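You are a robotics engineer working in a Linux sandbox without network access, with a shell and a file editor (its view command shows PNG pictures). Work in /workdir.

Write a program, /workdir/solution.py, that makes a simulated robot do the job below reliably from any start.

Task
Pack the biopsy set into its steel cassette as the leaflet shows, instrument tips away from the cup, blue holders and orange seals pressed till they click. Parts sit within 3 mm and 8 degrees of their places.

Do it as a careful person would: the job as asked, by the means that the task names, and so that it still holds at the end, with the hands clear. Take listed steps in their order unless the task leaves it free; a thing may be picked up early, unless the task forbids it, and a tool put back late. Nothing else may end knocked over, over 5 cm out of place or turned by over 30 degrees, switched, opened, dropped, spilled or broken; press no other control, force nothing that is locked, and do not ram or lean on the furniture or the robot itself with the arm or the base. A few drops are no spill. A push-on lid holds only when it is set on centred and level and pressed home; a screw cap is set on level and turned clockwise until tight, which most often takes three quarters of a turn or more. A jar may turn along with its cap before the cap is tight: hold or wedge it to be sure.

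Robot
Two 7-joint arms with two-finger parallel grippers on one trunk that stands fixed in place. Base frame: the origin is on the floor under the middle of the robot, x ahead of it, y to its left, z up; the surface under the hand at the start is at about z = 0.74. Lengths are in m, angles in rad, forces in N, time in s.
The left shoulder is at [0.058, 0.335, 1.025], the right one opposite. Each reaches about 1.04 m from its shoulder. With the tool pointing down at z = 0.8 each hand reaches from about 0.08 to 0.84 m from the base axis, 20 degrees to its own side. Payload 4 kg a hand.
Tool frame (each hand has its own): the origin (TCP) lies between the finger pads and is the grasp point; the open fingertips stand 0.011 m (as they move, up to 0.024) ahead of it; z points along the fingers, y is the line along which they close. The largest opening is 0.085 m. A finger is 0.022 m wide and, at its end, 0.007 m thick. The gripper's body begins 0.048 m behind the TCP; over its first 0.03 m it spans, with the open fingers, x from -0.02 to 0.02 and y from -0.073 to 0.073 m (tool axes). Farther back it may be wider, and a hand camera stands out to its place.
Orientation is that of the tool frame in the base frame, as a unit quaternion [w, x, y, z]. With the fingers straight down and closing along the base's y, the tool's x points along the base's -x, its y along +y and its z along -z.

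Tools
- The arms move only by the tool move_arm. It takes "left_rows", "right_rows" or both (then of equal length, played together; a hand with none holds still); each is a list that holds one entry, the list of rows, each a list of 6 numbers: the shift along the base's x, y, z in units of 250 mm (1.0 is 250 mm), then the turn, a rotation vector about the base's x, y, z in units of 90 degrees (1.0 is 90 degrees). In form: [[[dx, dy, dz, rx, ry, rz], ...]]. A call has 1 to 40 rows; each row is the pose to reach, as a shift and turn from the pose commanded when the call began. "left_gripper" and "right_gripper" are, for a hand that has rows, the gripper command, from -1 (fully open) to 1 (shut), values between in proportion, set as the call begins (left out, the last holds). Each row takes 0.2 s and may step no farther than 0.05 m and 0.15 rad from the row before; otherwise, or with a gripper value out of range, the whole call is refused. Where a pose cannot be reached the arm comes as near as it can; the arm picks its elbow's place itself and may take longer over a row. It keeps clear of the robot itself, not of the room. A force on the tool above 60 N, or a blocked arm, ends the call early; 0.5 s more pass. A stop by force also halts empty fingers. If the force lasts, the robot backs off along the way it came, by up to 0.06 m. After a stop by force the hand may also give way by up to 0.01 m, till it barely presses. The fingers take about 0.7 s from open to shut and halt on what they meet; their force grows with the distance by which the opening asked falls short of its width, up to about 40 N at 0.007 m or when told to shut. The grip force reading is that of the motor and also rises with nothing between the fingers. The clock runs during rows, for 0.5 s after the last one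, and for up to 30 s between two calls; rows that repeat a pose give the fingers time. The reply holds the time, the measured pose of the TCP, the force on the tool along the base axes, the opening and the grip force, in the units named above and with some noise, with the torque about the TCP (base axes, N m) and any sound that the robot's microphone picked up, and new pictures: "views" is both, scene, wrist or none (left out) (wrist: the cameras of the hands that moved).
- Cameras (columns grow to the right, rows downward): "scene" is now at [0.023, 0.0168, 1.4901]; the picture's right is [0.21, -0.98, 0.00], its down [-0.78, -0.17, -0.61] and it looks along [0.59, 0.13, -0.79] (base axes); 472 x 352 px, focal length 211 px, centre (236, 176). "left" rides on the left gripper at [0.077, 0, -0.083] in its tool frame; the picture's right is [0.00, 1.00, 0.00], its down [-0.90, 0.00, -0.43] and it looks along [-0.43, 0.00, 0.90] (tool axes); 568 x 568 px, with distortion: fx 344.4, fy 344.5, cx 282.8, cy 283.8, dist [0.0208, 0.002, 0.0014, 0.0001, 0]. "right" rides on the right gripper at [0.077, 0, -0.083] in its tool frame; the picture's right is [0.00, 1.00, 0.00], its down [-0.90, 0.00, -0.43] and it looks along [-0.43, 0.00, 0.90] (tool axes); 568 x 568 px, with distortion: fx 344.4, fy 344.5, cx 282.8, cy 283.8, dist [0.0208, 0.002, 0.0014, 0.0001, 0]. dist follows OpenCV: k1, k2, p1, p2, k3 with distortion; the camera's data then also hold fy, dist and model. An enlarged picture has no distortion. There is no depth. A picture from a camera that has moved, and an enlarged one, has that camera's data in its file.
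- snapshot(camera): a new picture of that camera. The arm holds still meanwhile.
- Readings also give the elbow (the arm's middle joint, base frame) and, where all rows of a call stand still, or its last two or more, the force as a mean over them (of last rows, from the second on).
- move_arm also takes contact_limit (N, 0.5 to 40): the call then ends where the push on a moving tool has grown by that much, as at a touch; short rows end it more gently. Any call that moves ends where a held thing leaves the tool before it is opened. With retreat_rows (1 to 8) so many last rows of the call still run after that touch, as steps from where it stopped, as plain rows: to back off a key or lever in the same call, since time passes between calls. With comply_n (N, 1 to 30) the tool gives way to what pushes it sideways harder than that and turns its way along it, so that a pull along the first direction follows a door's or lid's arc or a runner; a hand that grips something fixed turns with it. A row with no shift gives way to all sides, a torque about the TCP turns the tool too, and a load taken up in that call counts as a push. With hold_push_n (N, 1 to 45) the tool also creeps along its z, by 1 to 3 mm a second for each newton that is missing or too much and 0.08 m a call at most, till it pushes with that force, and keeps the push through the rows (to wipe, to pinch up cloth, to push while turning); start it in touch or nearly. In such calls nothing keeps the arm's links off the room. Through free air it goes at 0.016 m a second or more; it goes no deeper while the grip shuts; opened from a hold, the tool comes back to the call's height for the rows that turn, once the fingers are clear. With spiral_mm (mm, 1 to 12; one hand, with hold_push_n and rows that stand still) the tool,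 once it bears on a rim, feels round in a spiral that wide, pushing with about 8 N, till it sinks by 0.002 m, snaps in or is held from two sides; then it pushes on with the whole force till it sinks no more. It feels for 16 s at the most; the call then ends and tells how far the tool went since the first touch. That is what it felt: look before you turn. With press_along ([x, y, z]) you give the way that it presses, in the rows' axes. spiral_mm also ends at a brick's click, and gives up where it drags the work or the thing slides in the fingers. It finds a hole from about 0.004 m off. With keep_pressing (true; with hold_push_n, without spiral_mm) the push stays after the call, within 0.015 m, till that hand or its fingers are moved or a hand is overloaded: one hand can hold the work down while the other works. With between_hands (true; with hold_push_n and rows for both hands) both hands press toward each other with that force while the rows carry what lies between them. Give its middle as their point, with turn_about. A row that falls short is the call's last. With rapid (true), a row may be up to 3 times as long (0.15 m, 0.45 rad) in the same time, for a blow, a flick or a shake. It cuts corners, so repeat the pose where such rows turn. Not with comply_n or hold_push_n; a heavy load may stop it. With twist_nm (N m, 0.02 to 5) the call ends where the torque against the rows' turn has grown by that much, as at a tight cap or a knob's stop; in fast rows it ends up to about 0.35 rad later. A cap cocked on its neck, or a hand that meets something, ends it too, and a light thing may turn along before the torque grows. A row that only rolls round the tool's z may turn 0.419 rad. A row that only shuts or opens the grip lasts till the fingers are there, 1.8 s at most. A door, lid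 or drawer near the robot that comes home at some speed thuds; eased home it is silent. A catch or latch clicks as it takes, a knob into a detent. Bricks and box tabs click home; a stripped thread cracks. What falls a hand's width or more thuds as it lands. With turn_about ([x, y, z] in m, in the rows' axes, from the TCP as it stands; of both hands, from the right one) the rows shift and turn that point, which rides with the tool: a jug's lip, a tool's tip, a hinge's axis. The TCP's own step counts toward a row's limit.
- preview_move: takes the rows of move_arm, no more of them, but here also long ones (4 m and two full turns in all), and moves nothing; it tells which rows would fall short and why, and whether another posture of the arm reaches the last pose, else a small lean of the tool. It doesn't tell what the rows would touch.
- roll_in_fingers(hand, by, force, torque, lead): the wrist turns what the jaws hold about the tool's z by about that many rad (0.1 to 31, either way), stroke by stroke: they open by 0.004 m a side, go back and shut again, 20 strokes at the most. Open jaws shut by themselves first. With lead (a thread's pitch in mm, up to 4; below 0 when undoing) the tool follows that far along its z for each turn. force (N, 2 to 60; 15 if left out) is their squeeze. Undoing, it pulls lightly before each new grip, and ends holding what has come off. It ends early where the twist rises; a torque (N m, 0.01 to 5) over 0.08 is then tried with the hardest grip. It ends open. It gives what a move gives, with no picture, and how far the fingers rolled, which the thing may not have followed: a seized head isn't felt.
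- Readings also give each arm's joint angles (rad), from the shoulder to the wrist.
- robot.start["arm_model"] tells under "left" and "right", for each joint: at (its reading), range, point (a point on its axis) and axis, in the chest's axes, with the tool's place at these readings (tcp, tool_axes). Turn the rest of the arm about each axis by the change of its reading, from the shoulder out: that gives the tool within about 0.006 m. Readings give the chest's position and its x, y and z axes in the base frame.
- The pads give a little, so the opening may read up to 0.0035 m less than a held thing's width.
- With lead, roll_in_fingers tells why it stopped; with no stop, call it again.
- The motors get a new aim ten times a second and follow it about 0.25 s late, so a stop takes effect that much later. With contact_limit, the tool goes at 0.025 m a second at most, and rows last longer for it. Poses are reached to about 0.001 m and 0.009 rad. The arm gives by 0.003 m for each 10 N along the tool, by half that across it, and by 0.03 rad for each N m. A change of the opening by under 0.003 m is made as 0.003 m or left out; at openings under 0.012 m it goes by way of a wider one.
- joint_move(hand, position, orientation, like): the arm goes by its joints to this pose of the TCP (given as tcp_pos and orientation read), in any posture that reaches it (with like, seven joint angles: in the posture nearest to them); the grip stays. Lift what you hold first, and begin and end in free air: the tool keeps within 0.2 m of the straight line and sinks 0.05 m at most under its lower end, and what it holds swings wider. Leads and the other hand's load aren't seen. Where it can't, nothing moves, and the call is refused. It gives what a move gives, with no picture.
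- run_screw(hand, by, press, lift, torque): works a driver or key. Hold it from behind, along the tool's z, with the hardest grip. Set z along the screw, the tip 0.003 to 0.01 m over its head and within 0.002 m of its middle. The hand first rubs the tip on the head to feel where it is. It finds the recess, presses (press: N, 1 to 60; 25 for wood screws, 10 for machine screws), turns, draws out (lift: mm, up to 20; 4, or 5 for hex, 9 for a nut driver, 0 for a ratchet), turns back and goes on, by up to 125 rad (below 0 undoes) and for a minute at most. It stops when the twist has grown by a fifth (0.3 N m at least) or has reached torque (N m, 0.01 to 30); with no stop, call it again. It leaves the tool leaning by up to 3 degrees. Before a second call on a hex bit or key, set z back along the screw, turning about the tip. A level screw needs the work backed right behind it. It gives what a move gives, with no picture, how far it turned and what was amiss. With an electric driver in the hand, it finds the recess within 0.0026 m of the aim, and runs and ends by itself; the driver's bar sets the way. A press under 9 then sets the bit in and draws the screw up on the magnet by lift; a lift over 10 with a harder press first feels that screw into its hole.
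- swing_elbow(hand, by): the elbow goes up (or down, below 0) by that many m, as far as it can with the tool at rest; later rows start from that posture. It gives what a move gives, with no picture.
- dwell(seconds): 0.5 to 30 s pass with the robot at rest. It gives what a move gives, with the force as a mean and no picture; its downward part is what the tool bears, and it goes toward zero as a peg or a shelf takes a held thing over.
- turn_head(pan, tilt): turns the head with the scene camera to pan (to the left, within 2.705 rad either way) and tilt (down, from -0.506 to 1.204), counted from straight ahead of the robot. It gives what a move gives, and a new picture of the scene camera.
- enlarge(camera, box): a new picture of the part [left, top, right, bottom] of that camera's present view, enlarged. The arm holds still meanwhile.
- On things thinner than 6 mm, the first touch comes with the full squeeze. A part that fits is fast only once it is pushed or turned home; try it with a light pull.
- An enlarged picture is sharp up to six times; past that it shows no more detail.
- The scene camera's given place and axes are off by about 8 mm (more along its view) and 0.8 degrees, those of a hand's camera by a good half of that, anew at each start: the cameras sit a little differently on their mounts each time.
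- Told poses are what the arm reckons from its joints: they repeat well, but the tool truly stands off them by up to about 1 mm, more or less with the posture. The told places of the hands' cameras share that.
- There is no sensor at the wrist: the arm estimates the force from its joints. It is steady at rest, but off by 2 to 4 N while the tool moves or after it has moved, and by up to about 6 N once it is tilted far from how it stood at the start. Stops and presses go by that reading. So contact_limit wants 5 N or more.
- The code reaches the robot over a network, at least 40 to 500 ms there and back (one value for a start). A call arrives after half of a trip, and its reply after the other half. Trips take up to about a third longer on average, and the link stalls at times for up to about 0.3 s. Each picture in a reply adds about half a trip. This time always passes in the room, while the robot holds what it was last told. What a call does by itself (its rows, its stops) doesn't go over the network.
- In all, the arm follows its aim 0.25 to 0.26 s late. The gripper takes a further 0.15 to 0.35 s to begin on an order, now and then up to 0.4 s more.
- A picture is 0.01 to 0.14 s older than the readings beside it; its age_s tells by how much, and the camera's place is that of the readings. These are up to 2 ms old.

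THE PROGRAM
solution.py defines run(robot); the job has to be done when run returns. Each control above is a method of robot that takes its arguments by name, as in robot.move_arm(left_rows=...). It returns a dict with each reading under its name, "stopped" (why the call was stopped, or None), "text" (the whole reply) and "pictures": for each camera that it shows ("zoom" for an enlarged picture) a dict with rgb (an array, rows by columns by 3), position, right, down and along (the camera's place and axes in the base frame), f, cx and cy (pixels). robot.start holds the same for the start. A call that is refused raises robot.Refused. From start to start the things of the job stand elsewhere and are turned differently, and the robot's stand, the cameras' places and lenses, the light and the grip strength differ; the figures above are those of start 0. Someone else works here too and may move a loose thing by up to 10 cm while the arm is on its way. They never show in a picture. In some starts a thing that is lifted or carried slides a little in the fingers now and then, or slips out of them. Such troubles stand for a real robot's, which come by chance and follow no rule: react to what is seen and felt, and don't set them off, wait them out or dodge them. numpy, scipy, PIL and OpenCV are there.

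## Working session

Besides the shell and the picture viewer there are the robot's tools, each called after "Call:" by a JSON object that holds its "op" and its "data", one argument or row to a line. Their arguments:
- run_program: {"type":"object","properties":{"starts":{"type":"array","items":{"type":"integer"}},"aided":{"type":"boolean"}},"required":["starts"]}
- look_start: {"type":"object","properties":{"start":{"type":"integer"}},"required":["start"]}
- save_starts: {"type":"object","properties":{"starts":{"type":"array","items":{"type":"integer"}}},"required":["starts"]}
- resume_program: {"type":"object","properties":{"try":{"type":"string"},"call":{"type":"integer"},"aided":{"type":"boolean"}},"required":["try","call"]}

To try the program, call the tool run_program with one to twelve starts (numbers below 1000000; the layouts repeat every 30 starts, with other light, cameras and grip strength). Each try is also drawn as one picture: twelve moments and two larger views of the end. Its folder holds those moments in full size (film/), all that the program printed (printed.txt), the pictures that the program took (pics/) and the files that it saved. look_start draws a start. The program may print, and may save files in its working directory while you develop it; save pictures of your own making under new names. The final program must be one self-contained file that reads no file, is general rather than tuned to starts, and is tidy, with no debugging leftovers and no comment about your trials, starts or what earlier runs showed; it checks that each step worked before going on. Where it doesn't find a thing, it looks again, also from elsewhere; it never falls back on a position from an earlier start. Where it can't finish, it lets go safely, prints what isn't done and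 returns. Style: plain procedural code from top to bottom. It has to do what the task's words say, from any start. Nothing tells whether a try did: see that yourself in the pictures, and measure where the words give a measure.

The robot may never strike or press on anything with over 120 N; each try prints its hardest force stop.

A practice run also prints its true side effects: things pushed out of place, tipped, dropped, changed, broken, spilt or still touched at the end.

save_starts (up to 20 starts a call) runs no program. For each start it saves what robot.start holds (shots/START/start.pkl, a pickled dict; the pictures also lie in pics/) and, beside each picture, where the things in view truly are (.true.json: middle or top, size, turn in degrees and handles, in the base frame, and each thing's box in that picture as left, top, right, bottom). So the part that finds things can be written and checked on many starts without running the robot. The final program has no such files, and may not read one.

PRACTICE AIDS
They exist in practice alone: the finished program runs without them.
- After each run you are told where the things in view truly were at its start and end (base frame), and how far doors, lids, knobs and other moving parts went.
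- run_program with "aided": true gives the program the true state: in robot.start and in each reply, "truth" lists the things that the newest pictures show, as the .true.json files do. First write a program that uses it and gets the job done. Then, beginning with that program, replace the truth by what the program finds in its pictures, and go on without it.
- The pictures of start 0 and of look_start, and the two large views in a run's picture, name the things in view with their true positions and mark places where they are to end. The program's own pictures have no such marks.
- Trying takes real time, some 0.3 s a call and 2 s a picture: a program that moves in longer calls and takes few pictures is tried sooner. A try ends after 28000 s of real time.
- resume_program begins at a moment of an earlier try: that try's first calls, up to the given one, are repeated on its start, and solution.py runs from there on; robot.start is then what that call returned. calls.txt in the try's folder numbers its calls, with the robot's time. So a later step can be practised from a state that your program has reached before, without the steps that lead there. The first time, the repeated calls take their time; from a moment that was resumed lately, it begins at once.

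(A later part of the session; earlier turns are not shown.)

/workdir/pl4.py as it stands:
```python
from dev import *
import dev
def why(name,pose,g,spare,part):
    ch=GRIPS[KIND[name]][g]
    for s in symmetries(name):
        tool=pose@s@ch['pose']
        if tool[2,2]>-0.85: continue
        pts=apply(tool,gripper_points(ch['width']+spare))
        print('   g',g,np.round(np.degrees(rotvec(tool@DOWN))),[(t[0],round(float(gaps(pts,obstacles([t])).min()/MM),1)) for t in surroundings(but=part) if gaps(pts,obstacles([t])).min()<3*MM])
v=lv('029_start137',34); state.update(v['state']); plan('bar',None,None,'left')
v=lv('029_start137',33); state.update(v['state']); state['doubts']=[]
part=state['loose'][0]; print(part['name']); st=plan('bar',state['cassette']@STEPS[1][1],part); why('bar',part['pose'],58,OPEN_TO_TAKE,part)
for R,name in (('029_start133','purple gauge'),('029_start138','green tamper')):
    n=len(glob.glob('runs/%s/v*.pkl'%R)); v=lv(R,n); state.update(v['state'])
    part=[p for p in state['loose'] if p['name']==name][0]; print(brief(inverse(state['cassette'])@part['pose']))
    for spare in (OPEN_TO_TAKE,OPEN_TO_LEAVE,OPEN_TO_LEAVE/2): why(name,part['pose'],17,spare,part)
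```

```bash
cd /workdir && cat src/d_cam.py src/e_see.py
```

```text
# ---------------------------------------------------------------- the hand cameras

TABLE_HEIGHT, FLOOR_HEIGHT = 0.74, 0.012
HOLE_PITCH, HOLE_ROWS, ROWS_UNDER_RIBS = 11 * MM, np.array([5, 9]), (0, 8)

# The tool's lean, roll and sideways tilt (degrees), the cassette's distance and how far aside it is in the picture.
CALIBRATION_VIEWS = ((25, 0, 0, 0.33, 0), (22, 80, 0, 0.27, 0), (12, 130, 0, 0.3, 0), (32, 0, 22, 0.25, 0),
                     (20, 0, 0, 0.28, -0.4), (20, 0, 0, 0.28, 0.4), (32, 0, -22, 0.27, 0), (18, -85, 0, 0.26, 0))


def told_camera(picture):
    axes = np.array([picture["right"], picture["down"], picture["along"]]).T
    return shift(*picture["position"]) @ spin(Rotation.from_matrix(axes).as_rotvec())


def project(view, points):
    local = apply(inverse(view["camera"]), points)
    return view["centre"] + view["f"] * local[..., :2] / np.maximum(local[..., 2:], 1e-3)


def cast(view, pixels, height):
    """Where the rays through these pixels meet a level plane."""
    pixels = np.atleast_2d(pixels)
    rays = np.c_[(pixels - view["centre"]) / view["f"], np.ones(len(pixels))] @ view["camera"][:3, :3].T
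    eye = view["camera"][:3, 3]
    return eye + rays * (height - eye[2]) / np.minimum(rays[:, 2:], -0.05)


def rectify(view, image, plane, half, pixel):
    """The picture as it falls on the x-y plane of a pose; that origin is the middle pixel."""
    count = np.round(np.multiply(half, [1, 1]) / pixel).astype(int)
    cells = np.array([[pixel, 0, -count[0] * pixel], [0, pixel, -count[1] * pixel], [0, 0, 0], [0, 0, 1]])
    lens = np.array([[view["f"], 0, view["centre"][0]], [0, view["f"], view["centre"][1]], [0, 0, 1]])
    excess = pixel / pixel_size(view, plane[:3, 3])
    if excess > 1.3:
        image = cv2.GaussianBlur(image, (0, 0), 0.4 * excess)
    return cv2.warpPerspective(image, lens @ (inverse(view["camera"]) @ plane)[:3] @ cells, tuple(2 * count + 1),
                               flags=cv2.INTER_LINEAR | cv2.WARP_INVERSE_MAP, borderMode=cv2.BORDER_REPLICATE)


def pixel_size(view, point):
    return length(point - view["camera"][:3, 3]) / view["f"]


def photo(hand, point, half):
    """Lets the arm come to rest and takes an enlarged picture that reaches `half` to each side of a point."""
    state["reply"] = state["robot"].dwell(seconds=0.7)
    lens = state["lens"][hand]
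    size = len(lens["rgb"])
    whole = {"camera": tool_pose(hand) @ state["mount"][hand] @ state["skew"][hand],
             "f": lens["f"], "centre": np.array([lens["cx"], lens["cy"]])}
    reach = np.clip(half * lens["f"] / apply(inverse(whole["camera"]), point)[2], size / 12, size / 2 - 4)
    middle = np.clip(project(whole, point), reach + 1, size - reach - 1)
    box = np.round([*middle - reach, *middle + reach]).astype(int).tolist()
    reply = state["robot"].enlarge(camera=hand, box=box)
    state["truth"] = reply.get("truth")  #D
    picture = reply["pictures"]["zoom"]
    told = told_camera(picture)
    view = {"rgb": picture["rgb"] * state["balance"][hand], "told": told, "camera": told @ state["skew"][hand],
            "f": picture["f"], "centre": np.array([picture["cx"], picture["cy"]]),
            "tool": tool_pose(hand), "width": opening(hand)}
    state["shots"] = state.get("shots", 0) + 1  #D
    view["n"] = state["shots"]  #D
    pickle.dump({**view, "hand": hand, "rgb": picture["rgb"], "balance": state["balance"][hand], "time": state["reply"]["time"], "state": {k: state[k] for k in state if k not in ("robot", "reply", "lens")}}, open("v%03d.pkl" % view["n"], "wb"))  #D
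    note("    photo", view["n"], hand)  #D
    return view


def camera_at(hand, orientation, eye):
    """The tool pose that brings the hand's camera to a point."""
    return placed_at(orientation, eye - apply(orientation, state["mount"][hand][:3, 3]))


def photo_from(hand, eye, spot, half):
    """Pictures a spot with the camera about at a point, as squarely as reach and room allow."""
    park(other(hand))
    options = []
    for lean, back in itertools.product(range(-17, 54, 5), (-0.12, -0.08, -0.04, 0, 0.04, 0.08, 0.14)):
        tool = camera_at(hand, outward(hand, eye, lean), eye - back * X)
        askance = angle_between(apply(inverse(tool @ state["mount"][hand]), spot), np.array([0, -0.2, 1]))
        cost = strain(hand, tool) + abs(lean - 18) / 30 + (askance / 22) ** 4 + 25 * abs(back)
        options.append((cost, len(options), tool))
    for cost, _, tool in sorted(options):
        if cost < np.inf and gaps(apply(tool, gripper_points(0.085)), obstacles(surroundings())).min() > 12 * MM:
            travel(hand, tool, width=0.085)
            return photo(hand, spot, half)
    raise Trouble("out of sight")


def floor_holes(view, floor, half):
    """Small round dark spots in the plane of the cassette's floor, as points of that plane."""
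    pixel = 0.35 * MM
    grey = cv2.GaussianBlur(rectify(view, view["rgb"].mean(axis=2), floor, half, pixel), (0, 0), 0.8)
    ground = cv2.morphologyEx(grey, cv2.MORPH_CLOSE, cv2.getStructuringElement(cv2.MORPH_ELLIPSE, (15, 15)))
    dark = 1 - grey / (ground + 1)
    _, _, stats, centres = cv2.connectedComponentsWithStats((dark > 0.25).astype(np.uint8))
    wide, high, area = stats[:, 2:].T
    good = (area > 30) & (area < 130) & (np.abs(wide - high) <= 2) & (area > 0.62 * wide * high)
    return np.c_[(centres[good] - np.array(grey.shape[::-1]) // 2) * pixel, np.zeros(good.sum())]


def grid_points(spots):
    """The spots that have two neighbours at the pitch of the grid and none nearer."""
    if len(spots) < 12:
        return spots[:0]
    distances = cKDTree(spots).query(spots, 3)[0][:, 1:]
    return spots[(np.abs(distances / HOLE_PITCH - 1) < 0.08).all(axis=1)]


def match_holes(view, floor):
    """Pairs the holes in a picture with the grid: their places on the floor and their pixels."""
    spots = grid_points(floor_holes(view, floor, (0.085, 0.125)))
    if len(spots) < 12:
        return None
    cells = spots[:, :2] / HOLE_PITCH
    seed = cells[np.argmin(length(cells - np.median(cells, axis=0)))]
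    lattice = cells - seed + np.round(seed)
    for reach in (2.5, 4, 6, 9, 25):
        fits = (length(cells - seed) < reach) & (length(lattice - np.round(lattice)) < 0.25)
        if fits.sum() >= 12:
            warp = cv2.findHomography(cells[fits], np.round(lattice[fits]))[0]
            lattice = lattice if warp is None else cv2.perspectiveTransform(cells[None], warp)[0]
    index, fits = np.round(lattice), length(lattice - np.round(lattice)) < 0.1
    best, best_score = None, 10
    for slip in itertools.product(range(-2, 3), repeat=2):
        holes = np.c_[(index - slip) * HOLE_PITCH, np.zeros(len(index))]
        kept = fits & (np.abs(index - slip) <= HOLE_ROWS).all(axis=1) & ~np.isin((index - slip)[:, 1], ROWS_UNDER_RIBS)
        kept &= ~hidden(apply(floor, holes), view["camera"][:3, 3], [("walls", floor)])
        score = kept.sum() - 2 * length(seed - np.round(seed) + slip)
        if score > best_score:
            best, best_score = (holes[kept], project(view, apply(floor, spots[kept]))), score
    return best


def find_cassette(hand):
    """Looks for the perforated floor from several places and returns its rough pose."""
    for x, y in ((0.6, 0.02), (0.6, 0.25), (0.6, -0.15), (0.42, 0.05)):
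        level = shift(x + 0.05, y, TABLE_HEIGHT + FLOOR_HEIGHT)
        spots = grid_points(floor_holes(photo_from(hand, np.array([x, y, 1.12]), level[:3, 3], 0.24), level, 0.26))
        if len(spots) > 60:
            spots = spots[length(spots - np.median(spots, axis=0)) < 0.14]
            links = spots[cKDTree(spots).query(spots, 2)[1][:, 1]] - spots
            level = level @ spin(Z * np.angle(((links[:, 0] + 1j * links[:, 1]) ** 4).sum()) / 4)
            local = apply(inverse(placed_at(level, 0)), spots)
            return level @ shift(*np.percentile(local, [3, 97], axis=0).mean(axis=0))
    raise Trouble("the cassette is not to be seen")


def calibrate(hand):
    """Finds how the camera sits on its hand, and the cassette's pose, from views of the floor's holes."""
    floor, sights, guess = state["cassette"], [], np.zeros(10)
    spread = np.array([5 * MM] * 3 + [0.01] * 3 + [0.02, 0.02, 5 * MM, 0.1])

    def floor_for(x):
        return floor @ shift(*x[6:9]) @ spin(Z * x[9])

    def misfit(x):
        errors = [(project({**view, "camera": view["told"] @ nudge(x)}, apply(floor_for(x), holes)) - pixels).ravel()
                  * pixel_size(view, floor[:3, 3]) / MM / np.sqrt(len(holes)) for view, holes, pixels in sights]
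        return np.concatenate(errors + [0.1 * x / spread])

    for lean, roll, sideways, distance, aside in CALIBRATION_VIEWS:
        for extra in (0, 6, 12, 18):
            orientation = outward(hand, floor[:3, 3], lean + extra, roll, sideways)
            sight = apply(orientation @ placed_at(state["mount"][hand], 0), unit(np.array([aside, -0.12, 1])))
            tool = camera_at(hand, orientation, floor[:3, 3] - distance * sight)
            if strain(hand, tool) < 2.5:
                break
        else:
            continue
        travel(hand, tool)
        view = photo(hand, floor[:3, 3], 0.125)
        match = match_holes(view, floor_for(guess))
        if match is not None:
            sights.append((view, *match))
            guess = least_squares(misfit, guess, loss="soft_l1", f_scale=0.02, x_scale=spread).x
            state["skew"][hand] = nudge(guess)
            note("calib", len(match[0]), np.round(guess / MM, 1).tolist(), "rms", np.round(np.sqrt((misfit(guess)[:-10] ** 2).sum() / len(sights)), 3))  #D
    if len(sights) < 4:
        raise Trouble("too few views of the cassette's floor")
    state["cassette"] = floor_for(guess)
    view = {**sights[0][0], "camera": sights[0][0]["told"] @ state["skew"][hand]}
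    steel = np.median(rectify(view, view["rgb"], state["cassette"], (0.05, 0.09), MM).reshape(-1, 3), axis=0)
    state["balance"][hand] = state["balance"][hand] * steel.mean() / steel
    note("cassette", brief(state["cassette"]), "steel", steel, "skew", brief(state["skew"][hand]))  #D


def sight_cassette(view):
    """Corrects the cassette's pose by the holes that a near view shows."""
    floor = state["cassette"]
    spots = floor_holes(view, floor, (0.064, 0.108))
    slip = np.angle(np.exp(2j * np.pi * spots / HOLE_PITCH).sum(axis=0)) / (2 * np.pi) * HOLE_PITCH
    holes = np.round((spots - slip) / HOLE_PITCH) * HOLE_PITCH
    near = length(spots - slip - holes) < 2.5 * MM
    holes, pixels = holes[near], project(view, apply(floor, spots[near]))

    def floor_for(x):
        return floor @ shift(*x[:3] * MM) @ turn(Z, x[3])

    def errors(x):
        return (apply(inverse(floor_for(x)), cast(view, pixels, floor_for(x)[2, 3])) - holes)[:, :2] / MM

    if len(holes) >= 8:
        x = least_squares(lambda x: np.r_[errors(x).ravel(), x * [0.02, 0.02, 0.5, 0.15]], [*slip / MM, 0],
                          loss="cauchy", f_scale=0.2).x
        agreeing = np.sum(length(errors(x)) < 0.35)
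        note("    cassette", len(holes), agreeing, np.round(x, 2).tolist())  #D
        if agreeing >= max(8, len(holes) / 2):
            state["cassette"] = floor_for(x)


# ---------------------------------------------------------------- finding things in pictures

# The quality of a fit is the share of a shape's edges that the pictures show.
POOR_FIT, FAIR_FIT, GOOD_FIT = 0.42, 0.48, 0.6


def hidden(points, eye, things):
    """Which points these things keep from the eye's sight."""
    covered = np.zeros(len(points), bool)
    for name, pose in things:
        local = apply(inverse(pose), points)
        sight = apply(inverse(pose), eye) - local
        for piece in SHAPES[name]["solids"]:
            normals, offsets = piece["planes"][:, :3].T, piece["planes"][:, 3]
            rate = sight @ normals + 1e-12
            crossing = -(local @ normals + offsets + 0.15 * MM) / rate
            covered |= np.where(rate > 0, crossing, 1).min(axis=1) > np.where(rate < 0, crossing, 0).max(axis=1)
    return covered


def in_sight(view, points, things):
    pixels = project(view, points)
    seen = ((pixels > 4) & (pixels < len(view["rgb"]) - 5)).all(axis=1)
    seen[seen] = ~hidden(points[seen], view["camera"][:3, 3], [*things, *fingers(view["tool"], view["width"])])
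    return seen


def outline(view, name, pose):
    """The points of a shape's outline and creases that a view shows, and the edges' directions there."""
    points, directions, n1, n2 = SHAPES[name]["edges"].transpose(1, 0, 2)
    sight = apply(inverse(pose), view["camera"][:3, 3]) - points
    faces = (n1 * sight).sum(axis=1) > 0, (n2 * sight).sum(axis=1) > 0
    shown = (faces[0] != faces[1]) | (faces[0] & ((n1 * n2).sum(axis=1) < 0.5))
    points, directions = apply(pose, points[shown]), directions[shown] @ pose[:3, :3].T
    shown = ~hidden(points, view["camera"][:3, 3], [(name, pose)])
    return points[shown], directions[shown]


def edge_offsets(view, pixels, normals, reach):
    """How far along its normal each pixel's edge lies, within `reach` pixels, and how distinct it is."""
    stride = max(reach / 6, 0.5)
    steps = np.arange(-9, 10) * stride
    image = cv2.GaussianBlur(view["rgb"], (0, 0), max(0.6, 0.7 * stride))
    along = np.c_[-normals[:, 1], normals[:, 0]] * stride
    profile = sum(cv2.remap(image, np.float32((pixels + k * along)[:, None] + steps[:, None] * normals[:, None]),
                            None, cv2.INTER_LINEAR, borderMode=cv2.BORDER_REPLICATE) for k in (-2, 0, 2)) / 3
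    slope = length(profile[:, 2:] - profile[:, :-2]) / (length(profile.mean(axis=1))[:, None] + 40)
    before, at, after = slope[:, :-2], slope[:, 1:-1], slope[:, 2:]
    peaks = np.where((at >= before) & (at > after), at, 0)
    best = (peaks / (peaks + 0.08) * np.exp(-(steps[2:-2] / stride / 7) ** 2)).argmax(axis=1)
    before, at, after, peak = (a[np.arange(len(best)), best] for a in (before, at, after, peaks))
    offsets = steps[2:-2][best] + 0.5 * stride * (after - before) / np.maximum(2 * at - before - after, 1e-6)
    return np.clip(offsets, -8 * stride, 8 * stride), peak ** 2 / (peak ** 2 + 0.03 ** 2)


def refine(views, name, pose, slack, reaches=(4, 2.5, 1.5, 1), axes=np.eye(4), screens=()):
    """Draws a shape onto the edges in the views. Returns its pose and the share of its edges found.

    slack tells how far it may be off along the axes (mm) and about them (degrees).
    """
    slack = np.array(slack) * ([MM] * 3 + [np.pi / 180] * 3)
    frame, start, total = placed_at(axes, apply(pose, SHAPES[name]["middle"])), pose, np.zeros(6)
    for reach in reaches:
        rows, missing, lever = [], 0, placed_at(axes, apply(pose, SHAPES[name]["middle"]))
        for view in views:
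            points, directions = outline(view, name, pose)
            seen = in_sight(view, points, screens)
            points, directions, missing = points[seen], directions[seen], missing + np.sum(~seen)
            if len(points) < 12:
                continue
            pixels, scale = project(view, points), pixel_size(view, frame[:3, 3]) / MM
            normals = unit(project(view, points + MM * directions) - pixels) @ [[0, 1], [-1, 0]]
            offsets, weights = edge_offsets(view, pixels, normals, reach / scale)
            nudged = [apply(lever @ nudge(step) @ inverse(lever), points) for step in np.eye(6) * 1e-5]
            slopes = [((project(view, moved) - pixels) * normals).sum(axis=1) for moved in nudged]
            rows.append(np.c_[np.transpose(slopes) * 1e5 * scale * slack, offsets * scale, weights,
                              np.full(len(points), max(0.25, 0.7 * scale))])
        if not rows:
            return pose, 0.0
        rows = np.vstack(rows)
        slopes, offsets, weights, fine = rows[:, :6], *rows[:, 6:].T
        step = np.zeros(6)
        for tolerance in (0.6 * reach, 0.4 * reach, 0.25 * reach, 0.2 * reach):
            trust = weights / (1 + ((offsets - slopes @ step) / tolerance) ** 2) ** 2 / tolerance ** 2 * 30 / len(rows)
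            step = np.linalg.solve(slopes.T * trust @ slopes + np.eye(6), slopes.T * trust @ offsets - total)
        total += step
        pose = frame @ nudge(total * slack) @ inverse(frame) @ start
    return pose, np.sum(weights * np.exp(-((offsets - slopes @ step) / (2 * fine)) ** 2)) / (len(rows) + 0.25 * missing)


def refine_closely(views, name, pose, slack, **options):
    """The same; an instrument has few edges across it, so it is also tried slid along its axis."""
    slides = (0, -2, 2, -4, 4) if name in INSTRUMENTS else (0,)
    return max((refine(views, name, pose @ shift(z=slide * MM), slack, **options) for slide in slides),
               key=lambda fit: fit[1])


def likeness(rgb, colour):
    """How well pixels match a colour, from 0 to 1; shade counts for little."""
    wanted = np.log(np.float32(colour) + 10)
    excess = np.log(np.maximum(rgb, 0) + 10) - wanted
    shade = excess.mean(axis=-1)
    hue = length(excess - shade[..., None]) / (0.07 + 0.3 * length(wanted - wanted.mean()))
    return np.exp(-hue ** 2 - (shade / 0.6) ** 2)


def colour_match(view, name, pose):
    """How well the coloured solid of a part agrees with the picture."""
    part = SHAPES[name]
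    points = apply(pose, part["middle"] + 0.7 * (part["solids"][0]["edges"][:, 0] - part["middle"]))
    pixels = project(view, points[in_sight(view, points, [])]).round().astype(int)
    return likeness(view["rgb"][pixels[:, 1], pixels[:, 0]], part["colour"]).mean() if len(pixels) else 0.0


def ground_at(point, name=None):
    """The height at which a part rests there: on its stand, the cassette's rim or floor, the board or the table."""
    x, y, _ = apply(inverse(state["board"]), point) / MM
    if name in INSTRUMENTS and abs(x + 74) < 15 and abs(y - 221) < 60:
        level = 17.7
    elif name == "lid" and abs(x + 83) < 40 and abs(y) < 40:
        level = 16
    elif abs(x - 80) < 70 and abs(y) < 115:
        level = 47.5 if name == "lid" else 12
    else:
        level = 8 if abs(x) < 170 and abs(y) < 290 else 0
    return state["board"][2, 3] + level * MM


def stood(name, orientation, spot):
    """The pose of a shape that stands on the ground with its middle over a spot."""
    middle, corners = (apply(orientation, SHAPES[name][key]) for key in ("middle", "corners"))
    return placed_at(orientation, [*(spot - middle)[:2], ground_at(spot, name) - corners[:, 2].min()])


def stood_in_line(view, name, orientation, pixel):
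    """The same, with its middle on the ray through a pixel."""
    pose = stood(name, orientation, cast(view, pixel, state["board"][2, 3] + 15 * MM)[0])
    return stood(name, orientation, cast(view, pixel, apply(pose, SHAPES[name]["middle"])[2])[0])


def edge_field(view, plane, half, pixel):
    """The strength and direction of the edges on a plane, as two channels of the doubled angle."""
    image = np.log(cv2.GaussianBlur(rectify(view, view["rgb"], plane, half, pixel), (0, 0), 0.7) + 25)
    slope = (cv2.Sobel(image, cv2.CV_32F, 1, 0) + 1j * cv2.Sobel(image, cv2.CV_32F, 0, 1)) / 8
    field = (slope ** 2).sum(axis=2) / ((np.abs(slope) ** 2).sum(axis=2) + 0.025 ** 2)
    return np.float32(np.dstack([field.real, field.imag]))


def scan(view, name, pixel, orientations, reach):
    """Slides a shape's outline about a pixel in each orientation. Returns scores and poses, best first."""
    level = shift(*cast(view, pixel, state["board"][2, 3] + 8 * MM)[0])
    cell = np.clip(SHAPES[name]["size"] / 110, 0.7 * MM, 2 * MM)
    radius, leeway = int((0.62 * SHAPES[name]["size"] + 16 * MM) / cell), int(reach / cell)
    field = edge_field(view, level, (radius + leeway) * cell, cell)
    results = []
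    for orientation in orientations:
        points, directions = outline(view, name, stood_in_line(view, name, orientation, pixel))
        a, b = ((cast(view, project(view, p), level[2, 3]) - level[:3, 3]) / cell
                for p in (points, points + MM * directions))
        doubled = 2 * np.arctan2((b - a)[:, 1], (b - a)[:, 0])
        cells = np.clip(a[:, :2].round().astype(int) + radius, 0, 2 * radius)
        kernel = np.zeros((2 * radius + 1, 2 * radius + 1, 2), np.float32)
        np.add.at(kernel, (cells[:, 1], cells[:, 0]), -np.c_[np.cos(doubled), np.sin(doubled)] / len(points))
        _, score, _, (u, v) = cv2.minMaxLoc(cv2.matchTemplate(field, kernel, cv2.TM_CCORR))
        spot = apply(level, np.array([u - leeway, v - leeway, 0]) * cell)
        results.append((score, stood_in_line(view, name, orientation, project(view, spot))))
    return sorted(results, key=lambda result: -result[0])


def coloured_spots(view, name):
    """The pixels at which a part's colour gathers in a patch of about its size."""
    middle = cast(view, [len(view["rgb"]) / 2] * 2, state["board"][2, 3] + 15 * MM)[0]
    scale = pixel_size(view, middle)
    small = cv2.resize(view["rgb"], None, fx=0.5, fy=0.5, interpolation=cv2.INTER_AREA)
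    like = likeness(small, SHAPES[name]["colour"])
    sigma = np.ptp(SHAPES[name]["solids"][0]["corners"], axis=0).max() / 4 / (2 * scale)
    gathered = cv2.GaussianBlur(like, (0, 0), sigma) - cv2.GaussianBlur(like, (0, 0), 2.5 * sigma)
    peaks = (gathered >= cv2.dilate(gathered, np.ones((2 * int(1.5 * sigma) + 3,) * 2))) & (gathered > 0.025)
    pixels = (np.argwhere(peaks)[np.argsort(-gathered[peaks]), ::-1] * 2 + 0.5).reshape(-1, 2)
    spots = cast(view, pixels, middle[2])
    along = apply(inverse(state["board"]), spots)[:, 0]
    on_table = (along > -0.215) & (along < 0.37) & in_sight(view, spots, screens())
    return pixels[on_table][:14 if name in ("cup", "white bush") else 6]


def middle_of(name, pose):
    return apply(pose, SHAPES[name]["middle"])


def core(name, pose):
    """Points inside the coloured solid of a part."""
    return apply(pose, 0.8 * SHAPES[name]["solids"][0]["edges"][:, 0] + 0.2 * SHAPES[name]["middle"])


def overlap(first, second):
    """Whether two things, each a name and a pose, claim the same room."""
    gap = cKDTree(core(*first)).query(core(*second))[0].min()
    return gap < 2.5 * MM or length(middle_of(*first) - middle_of(*second)) < 11 * MM


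def possible(name, pose, solids):
    """Whether a part could be there: on the table, and inside no fixture and no packed part."""
    upper = core(name, pose)
    upper = upper[upper[:, 2] >= np.percentile(upper[:, 2], 75)]
    return (apply(inverse(state["board"]), middle_of(name, pose))[0] > -0.212 and gaps(upper, solids).min() > -0.5 * MM
            and not any(overlap((name, pose), thing) for thing in packed_things() if thing[0] == name))


def screens():
    return [thing for thing in fixtures() if thing[0] in ("walls", "leaflet")]


def fit_loose(views, name, pose):
    """Fits a part. A wrong colour counts against the fit, and so does a pose that other things mimic easily."""
    tilt = 7 if name in ("bar", "block") else 4
    pose, quality = refine(views, name, pose, (5, 5, 3, tilt, tilt, 5), screens=screens())
    quality *= min(1, 0.4 + max(colour_match(view, name, pose) for view in views))
    part = {"name": name, "pose": pose, "quality": quality}
    lying_cup = name == "cup" and pose[2, 2] < 0.5 and (len(views) == 1 or in_cassette(part))
    if lying_cup or (name != "bar" and pose[2, 2] < -0.7):
        part["quality"] *= 0.8
    return part


def guess_poses(view, name, any_way_up):
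    """Level poses on the ground in which a part would explain a patch of its colour, the likeliest first."""
    size = SHAPES[name]["size"]
    step, guesses = int(np.clip(0.6 / size, 3, 15)), []
    for pixel in coloured_spots(view, name):
        for rest, period in RESTS[KIND[name]][:3 if any_way_up else 1 if name == "cup" else 2]:
            orientations = [turn(Z, yaw) @ rest for yaw in range(0, period, step)]
            ranked = scan(view, name, pixel, orientations, 0.2 * size + 6 * MM)
            ranked = [r for r in ranked if r[0] > 0.55 * ranked[0][0]]
            while ranked:
                guesses.append(ranked[0])
                ranked = [r for r in ranked if angle_between(r[1][:3, 2], ranked[0][1][:3, 2]) > 65]
    return [pose for score, pose in sorted(guesses, key=lambda guess: -guess[0])
            if score > 0.2 and colour_match(view, name, pose) > 0.15]


def detect(view, name, any_way_up=False):
    """All that looks like this part in a view."""
    solids = obstacles(fixtures() + packed_things())
    found = [fit_loose([view], name, pose) for pose in guess_poses(view, name, any_way_up)
             if possible(name, pose, solids)]
    return [part for part in found if part["quality"] > 0.3 and possible(name, part["pose"], solids)]


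def steps_left():
    return [step for step in STEPS if not any(np.array_equal(step[1], place) for _, place in state["packed"])]


def count_loose(name):
    """How many parts of this name are not yet packed."""
    return [step[0] for step in steps_left()].count(name)


def in_cassette(part):
    x, y, _ = np.abs(apply(inverse(state["cassette"]), middle_of(part["name"], part["pose"])))
    return x < 0.08 and y < 0.145


def is_refuted(part):
    name = part["name"]
    return any(old["name"] == name and length(middle_of(name, old["pose"]) - middle_of(name, part["pose"])) < 10 * MM
               and part["quality"] < old["quality"] + 0.1 for old in state["refuted"])


def remember(found):
    """Keeps, of the old and the new sightings, the best that agree with the set and with each other.

    The cassette is full of edges, so a sighting in it counts for less.
    """
    kept = []
    for part in sorted(found + state["loose"], key=lambda part: 0.2 * in_cassette(part) - part["quality"]):
        name = part["name"]
        if not is_refuted(part) and [k["name"] for k in kept].count(name) < count_loose(name) and not any(
                overlap((name, part["pose"]), (k["name"], k["pose"])) for k in kept):
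            kept.append(part)
    state["loose"] = kept


def forget(part):
    state["loose"] = [kept for kept in state["loose"] if kept is not part]


def refute(part):
    """Drops a sighting that proved false; only a clearly better one is believed at that spot."""
    forget(part)
    state["refuted"].append({**part, "quality": min(part["quality"], GOOD_FIT)})


def take_stock(view, but=None, any_way_up=None):
    """Brings the list of loose parts up to date with a view; what it fails to show counts as doubtful."""
    for part in state["loose"]:
        if part["name"] != but and in_sight(view, core(part["name"], part["pose"]), screens()).mean() > 0.8:
            part["quality"] = max(0.2, fit_loose([view], part["name"], part["pose"])["quality"])
    remember([part for name in KIND if name != but and count_loose(name)
              for part in detect(view, name, name == any_way_up)])
    note("stock", "; ".join("%s %.2f %s" % (p["name"], p["quality"], np.round(middle_of(p["name"], p["pose"]) / MM).astype(int).tolist()) for p in state["loose"]))  #D
```

```bash
cd /workdir && cat src/f_find.py; cat src/t_axial.py | tail -30; cat src/t_drop.py | tail -30; cat audit.py; cat ed.py; python3 pl4.py
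```

```text
# ---------------------------------------------------------------- looking for parts

LEAFLET_SLANT = turn(Y, -63.2)


def look_round(hand, dx=0.0, dy=0.0):
    """Pictures of the table on a hand's side."""
    spots = [apply(state["board"], np.array([x + dx, (y + dy) * SIDE[hand], 0]))
             for x, y in ((0.19, 0.13), (0.19, 0.4), (-0.11, 0.4), (-0.11, 0.13))]
    return [photo_from(hand, spot + [-0.06, 0, 0.38], spot, 0.21) for spot in spots]


def find_leaflet(views):
    """Fits the leaflet, which the hands have to keep clear of, by its outline and its printed frames."""
    def best_of(guesses):
        fits = [refine(views, "leaflet", guess, (15, 15, 0.5, 0.1, 0.1, 4), (10, 6, 4, 2.5)) for guess in guesses]
        return max(fits, key=lambda fit: fit[1])[0]

    rough = best_of(state["board"] @ shift(x * MM, y * MM) @ turn(Z, yaw) @ LEAFLET_SLANT
                    for x in range(190, 290, 10) for y in (-45, 0, 45) for yaw in range(-12, 13, 3))
    state["leaflet"] = best_of(rough @ shift(y=y * MM) for y in range(-120, 121, 8))
    note("leaflet", brief(inverse(state["board"]) @ state["leaflet"] @ inverse(LEAFLET_SLANT)))  #D


def settle(views, part):
    """Where a fitted part is nearly level on even ground, sets it down exactly and fits it there again."""
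    name, pose = part["name"], part["pose"]
    for rest, _ in RESTS[KIND[name]]:
        up, wanted = pose[2, :3], rest[2, :3] * [1, np.sign(pose[2, 1] + 1e-9), 1]
        if KIND[name] not in ("block", "bar", "lid"):
            wanted = np.r_[unit(up[:2] + 1e-9) * length(wanted[:2]), wanted[2]]
        level = stood(name, placed_at(pose, 0) @ spin(np.cross(wanted, up)), middle_of(name, pose))
        tilt, above = angle_between(up, wanted), (middle_of(name, pose) - middle_of(name, level))[2]
        if tilt < 7 and -8 * MM < above < 6 * MM:
            level, quality = refine(views, name, level, (3, 3, 0.2, 0.1, 0.1, 2), screens=screens())
            unsettled = refine(views, name, pose, [0.1] * 6, (1,), screens=screens())[1]
            if (tilt < 2.5 and above < 1.5 * MM) or quality > 0.85 * unsettled:
                return {**part, "pose": level}
    sunk = [ground_at(corner) - corner[2] for corner in apply(pose, SHAPES[name]["corners"])]
    return {**part, "pose": shift(z=max([depth for depth in sunk if depth < 3.5 * MM] + [0])) @ pose}


def look_twice(hand, pose, spot, halves):
    """Two pictures of a spot, from points that lie diagonally across the part that stands there in a pose."""
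    ahead = unit((spot - shoulder(hand)) * [1, 1, 0])
    by_leaflet = apply(inverse(state["board"]), spot)[0] > 0.15
    eye = spot + (0.3 * Z - 0.05 * ahead if by_leaflet else 0.22 * Z - 0.02 * ahead)
    yaw = heading(max(pose[:3, :3].T, key=lambda axis: length(axis[:2])))
    across = min((turn(Z, yaw + angle)[:3, 0] for angle in (45, 135)), key=lambda way: abs(way @ ahead))
    return [photo_from(hand, eye + 0.075 * side * across, spot, half) for side, half in zip((-1, 1), halves)]


def align_with_cassette(views):
    """Places the cassette, and the cameras of two views against each other, by the holes in its floor."""
    seen_as = []
    for view in views:
        sight_cassette(view)
        seen_as.append(state["cassette"])
    views[0]["camera"] = seen_as[1] @ inverse(seen_as[0]) @ views[0]["camera"]


def leaned(part):
    """A part's pose, leaned in several ways about its middle."""
    middle = shift(*middle_of(part["name"], part["pose"]))
    yaw = heading(max(part["pose"][:3, :3].T[::-1], key=lambda axis: length(axis[:2])))
    return [middle @ turn(turn(Z, yaw + way)[:3, 0], angle) @ inverse(middle) @ part["pose"]
            for way in (0, 90, 180, 270) for angle in (16, 34)]


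def best_apart(fits, count):
    """The best fits, without those that merely repeat a better one."""
    kept = []
    for fit in sorted(fits, key=lambda fit: -fit["quality"]):
        if all(length((fit["pose"] - k["pose"])[:3, 3]) > 6 * MM for k in kept):
            kept.append(fit)
    return kept[:count]


def colour_mask(view, name):
    """The view with a part's colour bright and all else dark."""
    mask = np.float32(np.minimum(2 * likeness(view["rgb"], SHAPES[name]["colour"]), 1))
    return {**view, "rgb": np.dstack([200 * mask] * 3)}


def fit_astray(views, name, spot, leeway, fits):
    """More fits, for a part that may lie on top of other things or lean on them; its colour leads the way."""
    guides = views if name == "cup" else [colour_mask(view, name) for view in views]

    def fit(pose):
        rough = refine(guides, name, pose, (8, 8, 8, 15, 15, 10), (7, 4, 2.5), screens=screens())[0]
        part = fit_loose(views, name, rough)
        return {**part, "quality": 0.9 * part["quality"]}

    for view in views:
        guesses = [pose for pose in guess_poses(view, name, True)
                   if length(middle_of(name, pose) - spot) < leeway + 0.02]
        for pose in guesses[:6]:
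            ray = view["camera"][:3, 3] - middle_of(name, pose)
            fits = fits + [fit(shift(*ray / ray[2] * rise * MM) @ pose) for rise in (0, 13, 28, 45)]
    for count in (5, 2):
        fits = fits + [fit(pose) for part in best_apart(fits, count) for pose in leaned(part)]
    return fits


def shows_bore(view, pose):
    """Whether the end of a seal that is closed in this pose is dark in the middle."""
    end = rectify(view, view["rgb"][..., 0], pose @ shift(z=17 * MM), 6 * MM, MM)
    return end[4:9, 4:9].mean() < 0.8 * np.median([end[0, 6], end[12, 6], end[6, 0], end[6, 12]])


def examine(part):
    """Looks at a part's place from two sides. Returns the part with its exact pose, or None if it is not there."""
    name, spot, leeway = part["name"], middle_of(part["name"], part["pose"]), part.get("leeway", 0.025)
    halves = np.maximum((0.13, 0.045 + leeway), 0.6 * SHAPES[name]["size"])
    views = look_twice(nearer_hand(spot), part["pose"], spot, halves)
    if in_cassette(part):
        align_with_cassette(views)
    solids = obstacles(fixtures() + packed_things())

    def best_of(fits):
        credible = [fit for fit in fits if possible(name, fit["pose"], solids) and not is_refuted(fit)]
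        return max(credible, key=lambda fit: (fit["quality"] > POOR_FIT, fit["quality"] - 0.1 * in_cassette(fit)),
                   default={**part, "quality": 0})

    guesses = [part["pose"]] + [guess["pose"] for view in views for guess in detect(view, name, any_way_up=True)]
    guesses += [state["cassette"] @ place for wanted, place in steps_left() if wanted == name]
    fits = [fit_loose(views, name, shift(z=rise) @ guess) for guess in guesses for rise in (0, 7 * MM)
            if length(middle_of(name, guess) - spot) < leeway]
    best = best_of(fits)
    plain = best["quality"]  #D
    if best["quality"] < GOOD_FIT:
        best = best_of(fit_astray(views, name, spot, leeway, fits))
    note("examine", name, "%.2f/0 %.2f/1" % (plain, best["quality"]), brief(best["pose"]), versus(name, best["pose"]))  #D
    if best["quality"] < POOR_FIT:
        refute(part)
        take_stock(views[0])
        return None
    forget(part)
    if name == "seal" and best["pose"][2, 2] > 0.7 and all(shows_bore(view, best["pose"]) for view in views):
        best["pose"] = best["pose"] @ shift(z=17 * MM) @ INVERTED
    best = settle(views, best)
    note("settled", brief(best["pose"]), versus(name, best["pose"]))  #D
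    remember([{**best, "quality": 2, "examined": True}])
    take_stock(views[0], but=name)
    found = state["loose"][0]
    found["quality"] = best["quality"]
    return found if length(middle_of(name, best["pose"]) - spot) < 0.04 else examine(found)


def locate(name):
    """Finds a loose part: where it was last seen, else round that place, else all over the table."""
    for offsets in ((0, 0), (0.05, -0.13), (-0.03, 0.13)):
        for attempt in range(4):
            part = max((part for part in state["loose"] if part["name"] == name), default=None,
                       key=lambda part: part["quality"] + in_cassette(part))
            found = part and examine(part)
            if found:
                return found
            if part and attempt == 0:
                spot = middle_of(name, part["pose"])
                take_stock(photo_from(nearer_hand(spot), spot + [-0.06, 0, 0.36], spot, 0.18), any_way_up=name)
        for hand in HANDS:
            for view in look_round(hand, *offsets):
                take_stock(view, any_way_up=name)
    doubted, state["refuted"] = state["refuted"], []
    state["loose"] = [part for part in state["loose"] if part["name"] != name]
    remember([part for part in doubted if part["name"] == name and part.get("examined")])
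    raise Trouble("it is nowhere to be seen")


def run(robot):
    rng = np.random.default_rng(int(robot.start["pictures"]["left"]["rgb"].sum()))
    names = [str(n) for n in rng.permutation(INSTRUMENTS)[:3]]
    state["errors"] = {n: rng.choice([-1, 1]) * rng.uniform(3, 4) for n in names}
    state["unchecked"] = names[0]
    state.update(robot=robot, reply=robot.start, lens=robot.start["pictures"], clicks=0,
                 held={}, loose=[], packed=[], refuted=[], doubts=[])
    try:
        get_ready()
        reviewed = False
        while steps_left():
            if steps_left()[0][0] == "lid" and not reviewed:
                note("STEP review")  #D
                review_packed()
                reviewed = True
            name, seat_in_cassette = steps_left()[0]
            note("STEP", name)  #D
            pack(name, seat_in_cassette)
            state["packed"].append((name, seat_in_cassette))
    except Exception as trouble:
        print("Stopped,", trouble)
    for hand in HANDS:
        try:
            stand_down(hand)
        except (Trouble, robot.Refused) as trouble:
            print("The", hand, "hand is not parked:", trouble)
    if steps_left():
        print("Not done:", ", ".join(name for name, _ in steps_left()))
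    else:
        print("The set is packed and sealed.")
        state["held"][hand] = held
        move(hand, width=0)
    return real_travel(hand, target, width)


def run(robot):
    state.update(robot=robot, reply=robot.start, lens=robot.start["pictures"], clicks=0,
                 held={}, loose=[], packed=[], refuted=[], doubts=[])
    rng = state["rng"] = np.random.default_rng(int(robot.start["pictures"]["left"]["rgb"].sum()))
    get_ready()
    reviews, failed = 0, []
    while steps_left():
        if steps_left()[0][0] == "lid" and reviews < 1:
            note("STEP review"); review_packed(); reviews += 1
        name, seat_in_cassette = steps_left()[0]
        note("STEP", name)
        u = rng.uniform() + (len(state["packed"]) < 2)
        state["inject"], state["troubles"] = (int(rng.integers(0, 8)) if u < P_DROP else "slide" if u < P_DROP + P_SLIDE else None), 4
        try:
            pack(name, seat_in_cassette)
        except Trouble as trouble:
            note("FAILED", trouble); failed.append(name)
            for hand in HANDS:
                stand_down(hand)
            if name in ("block", "bar", "lid") or len(failed) > 2: break
        state["packed"].append((name, seat_in_cassette))
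    for hand in HANDS:
        stand_down(hand)
    print("failed:", failed)
P_DROP, P_SLIDE = 0.45, 0.0
from dev import *
import os
for R in sys.argv[1:]:
    fs=sorted(glob.glob(R+'/v*.pkl')); latest={}
    for f in fs[::-1][:30]:
        t=pickle.load(open(f,'rb'))['state'].get('truth') or []
        names={x['name'] for x in t}
        bars=[x for x in t if x['name']==TRUE['bar']]
        if len(bars)!=2: continue
        c=np.mean([b['centre'] for b in bars],axis=0)-[0,0.036,0.012]
        for name,place in STEPS:
            if name in ('bar','seal') or name in latest or TRUE[name] not in names: continue
            k=SHAPES[name]['corners']; want=c+apply(place,(k.max(0)+k.min(0))/2)
            latest[name]=(np.array([x for x in t if x['name']==TRUE[name]][0]['centre'])-want)/MM
    worst=sorted(latest,key=lambda n:-length(latest[n]))[:2]
    print(os.path.basename(R),len(latest),[(n,np.round(latest[n],1).tolist()) for n in worst])
def sub(f,a,b,n=1):
    f='/workdir/src/'+f; s=open(f).read(); assert s.count(a)==n,(f,a,s.count(a)); open(f,'w').write(s.replace(a,b))
plan bar 1.13 13 | place left g58 1.1 [618, 401, 767, -6, 15, 45]
bar
plan bar 22.23 546 | take left g58 18.2 [686, 230, 780, 18, 9, -51] | meeting left g58 0.6 [456, 26, 904, -10, 45, 148] | take right g7 0.4 [490, -30, 898, -2, -84, 139] | seat right g7 0.0 [607, 79, 788, 0, -16, 0]
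   g 58 [  7.  15. -53.] [('board', 1.3), ('leaflet', -0.9), ('bar', -0.2)]
[44.9, 32.7, 16.1] [-69.8, 67.2, 68.6]
   g 17 [ -6. -20.  90.] [('walls', 2.4), ('green tamper', -3.2)]
   g 17 [ 5. -8. 90.] [('walls', 0.7), ('green tamper', -1.4)]
   g 17 [17.  3. 89.] [('walls', -1.4), ('green tamper', 2.9)]
   g 17 [29. 15. 86.] [('walls', -1.3)]
   g 17 [ -6. -20.  90.] [('green tamper', -1.2)]
   g 17 [ 5. -8. 90.] [('walls', 2.7), ('green tamper', 0.5)]
   g 17 [17.  3. 89.] [('walls', -1.5)]
   g 17 [29. 15. 86.] [('walls', -1.5)]
   g 17 [ -6. -20.  90.] [('green tamper', -0.2)]
   g 17 [ 5. -8. 90.] [('green tamper', 1.5)]
   g 17 [17.  3. 89.] [('walls', -1.5)]
   g 17 [29. 15. 86.] [('walls', -1.3)]
[15.4, 32.2, 16.7] [-71.2, 65.8, 66.0]
   g 17 [ -9. -22.  90.] [('yellow obturator', -3.0)]
   g 17 [  3. -10.  90.] [('purple gauge', 0.1), ('yellow obturator', -1.2)]
   g 17 [15.  2. 89.] [('purple gauge', -2.4), ('yellow obturator', 2.6)]
   g 17 [26. 14. 86.] [('walls', -0.7), ('purple gauge', -5.1)]
   g 17 [ -9. -22.  90.] [('yellow obturator', -1.1)]
   g 17 [  3. -10.  90.] [('purple gauge', 1.6), ('yellow obturator', 0.8)]
   g 17 [15.  2. 89.] [('purple gauge', -0.4)]
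   g 17 [26. 14. 86.] [('walls', 0.1), ('purple gauge', -3.1)]
   g 17 [ -9. -22.  90.] [('yellow obturator', -0.1)]
   g 17 [  3. -10.  90.] [('purple gauge', 2.3), ('yellow obturator', 1.8)]
   g 17 [15.  2. 89.] [('purple gauge', 0.6)]
   g 17 [26. 14. 86.] [('walls', 0.4), ('purple gauge', -2.2)]
```

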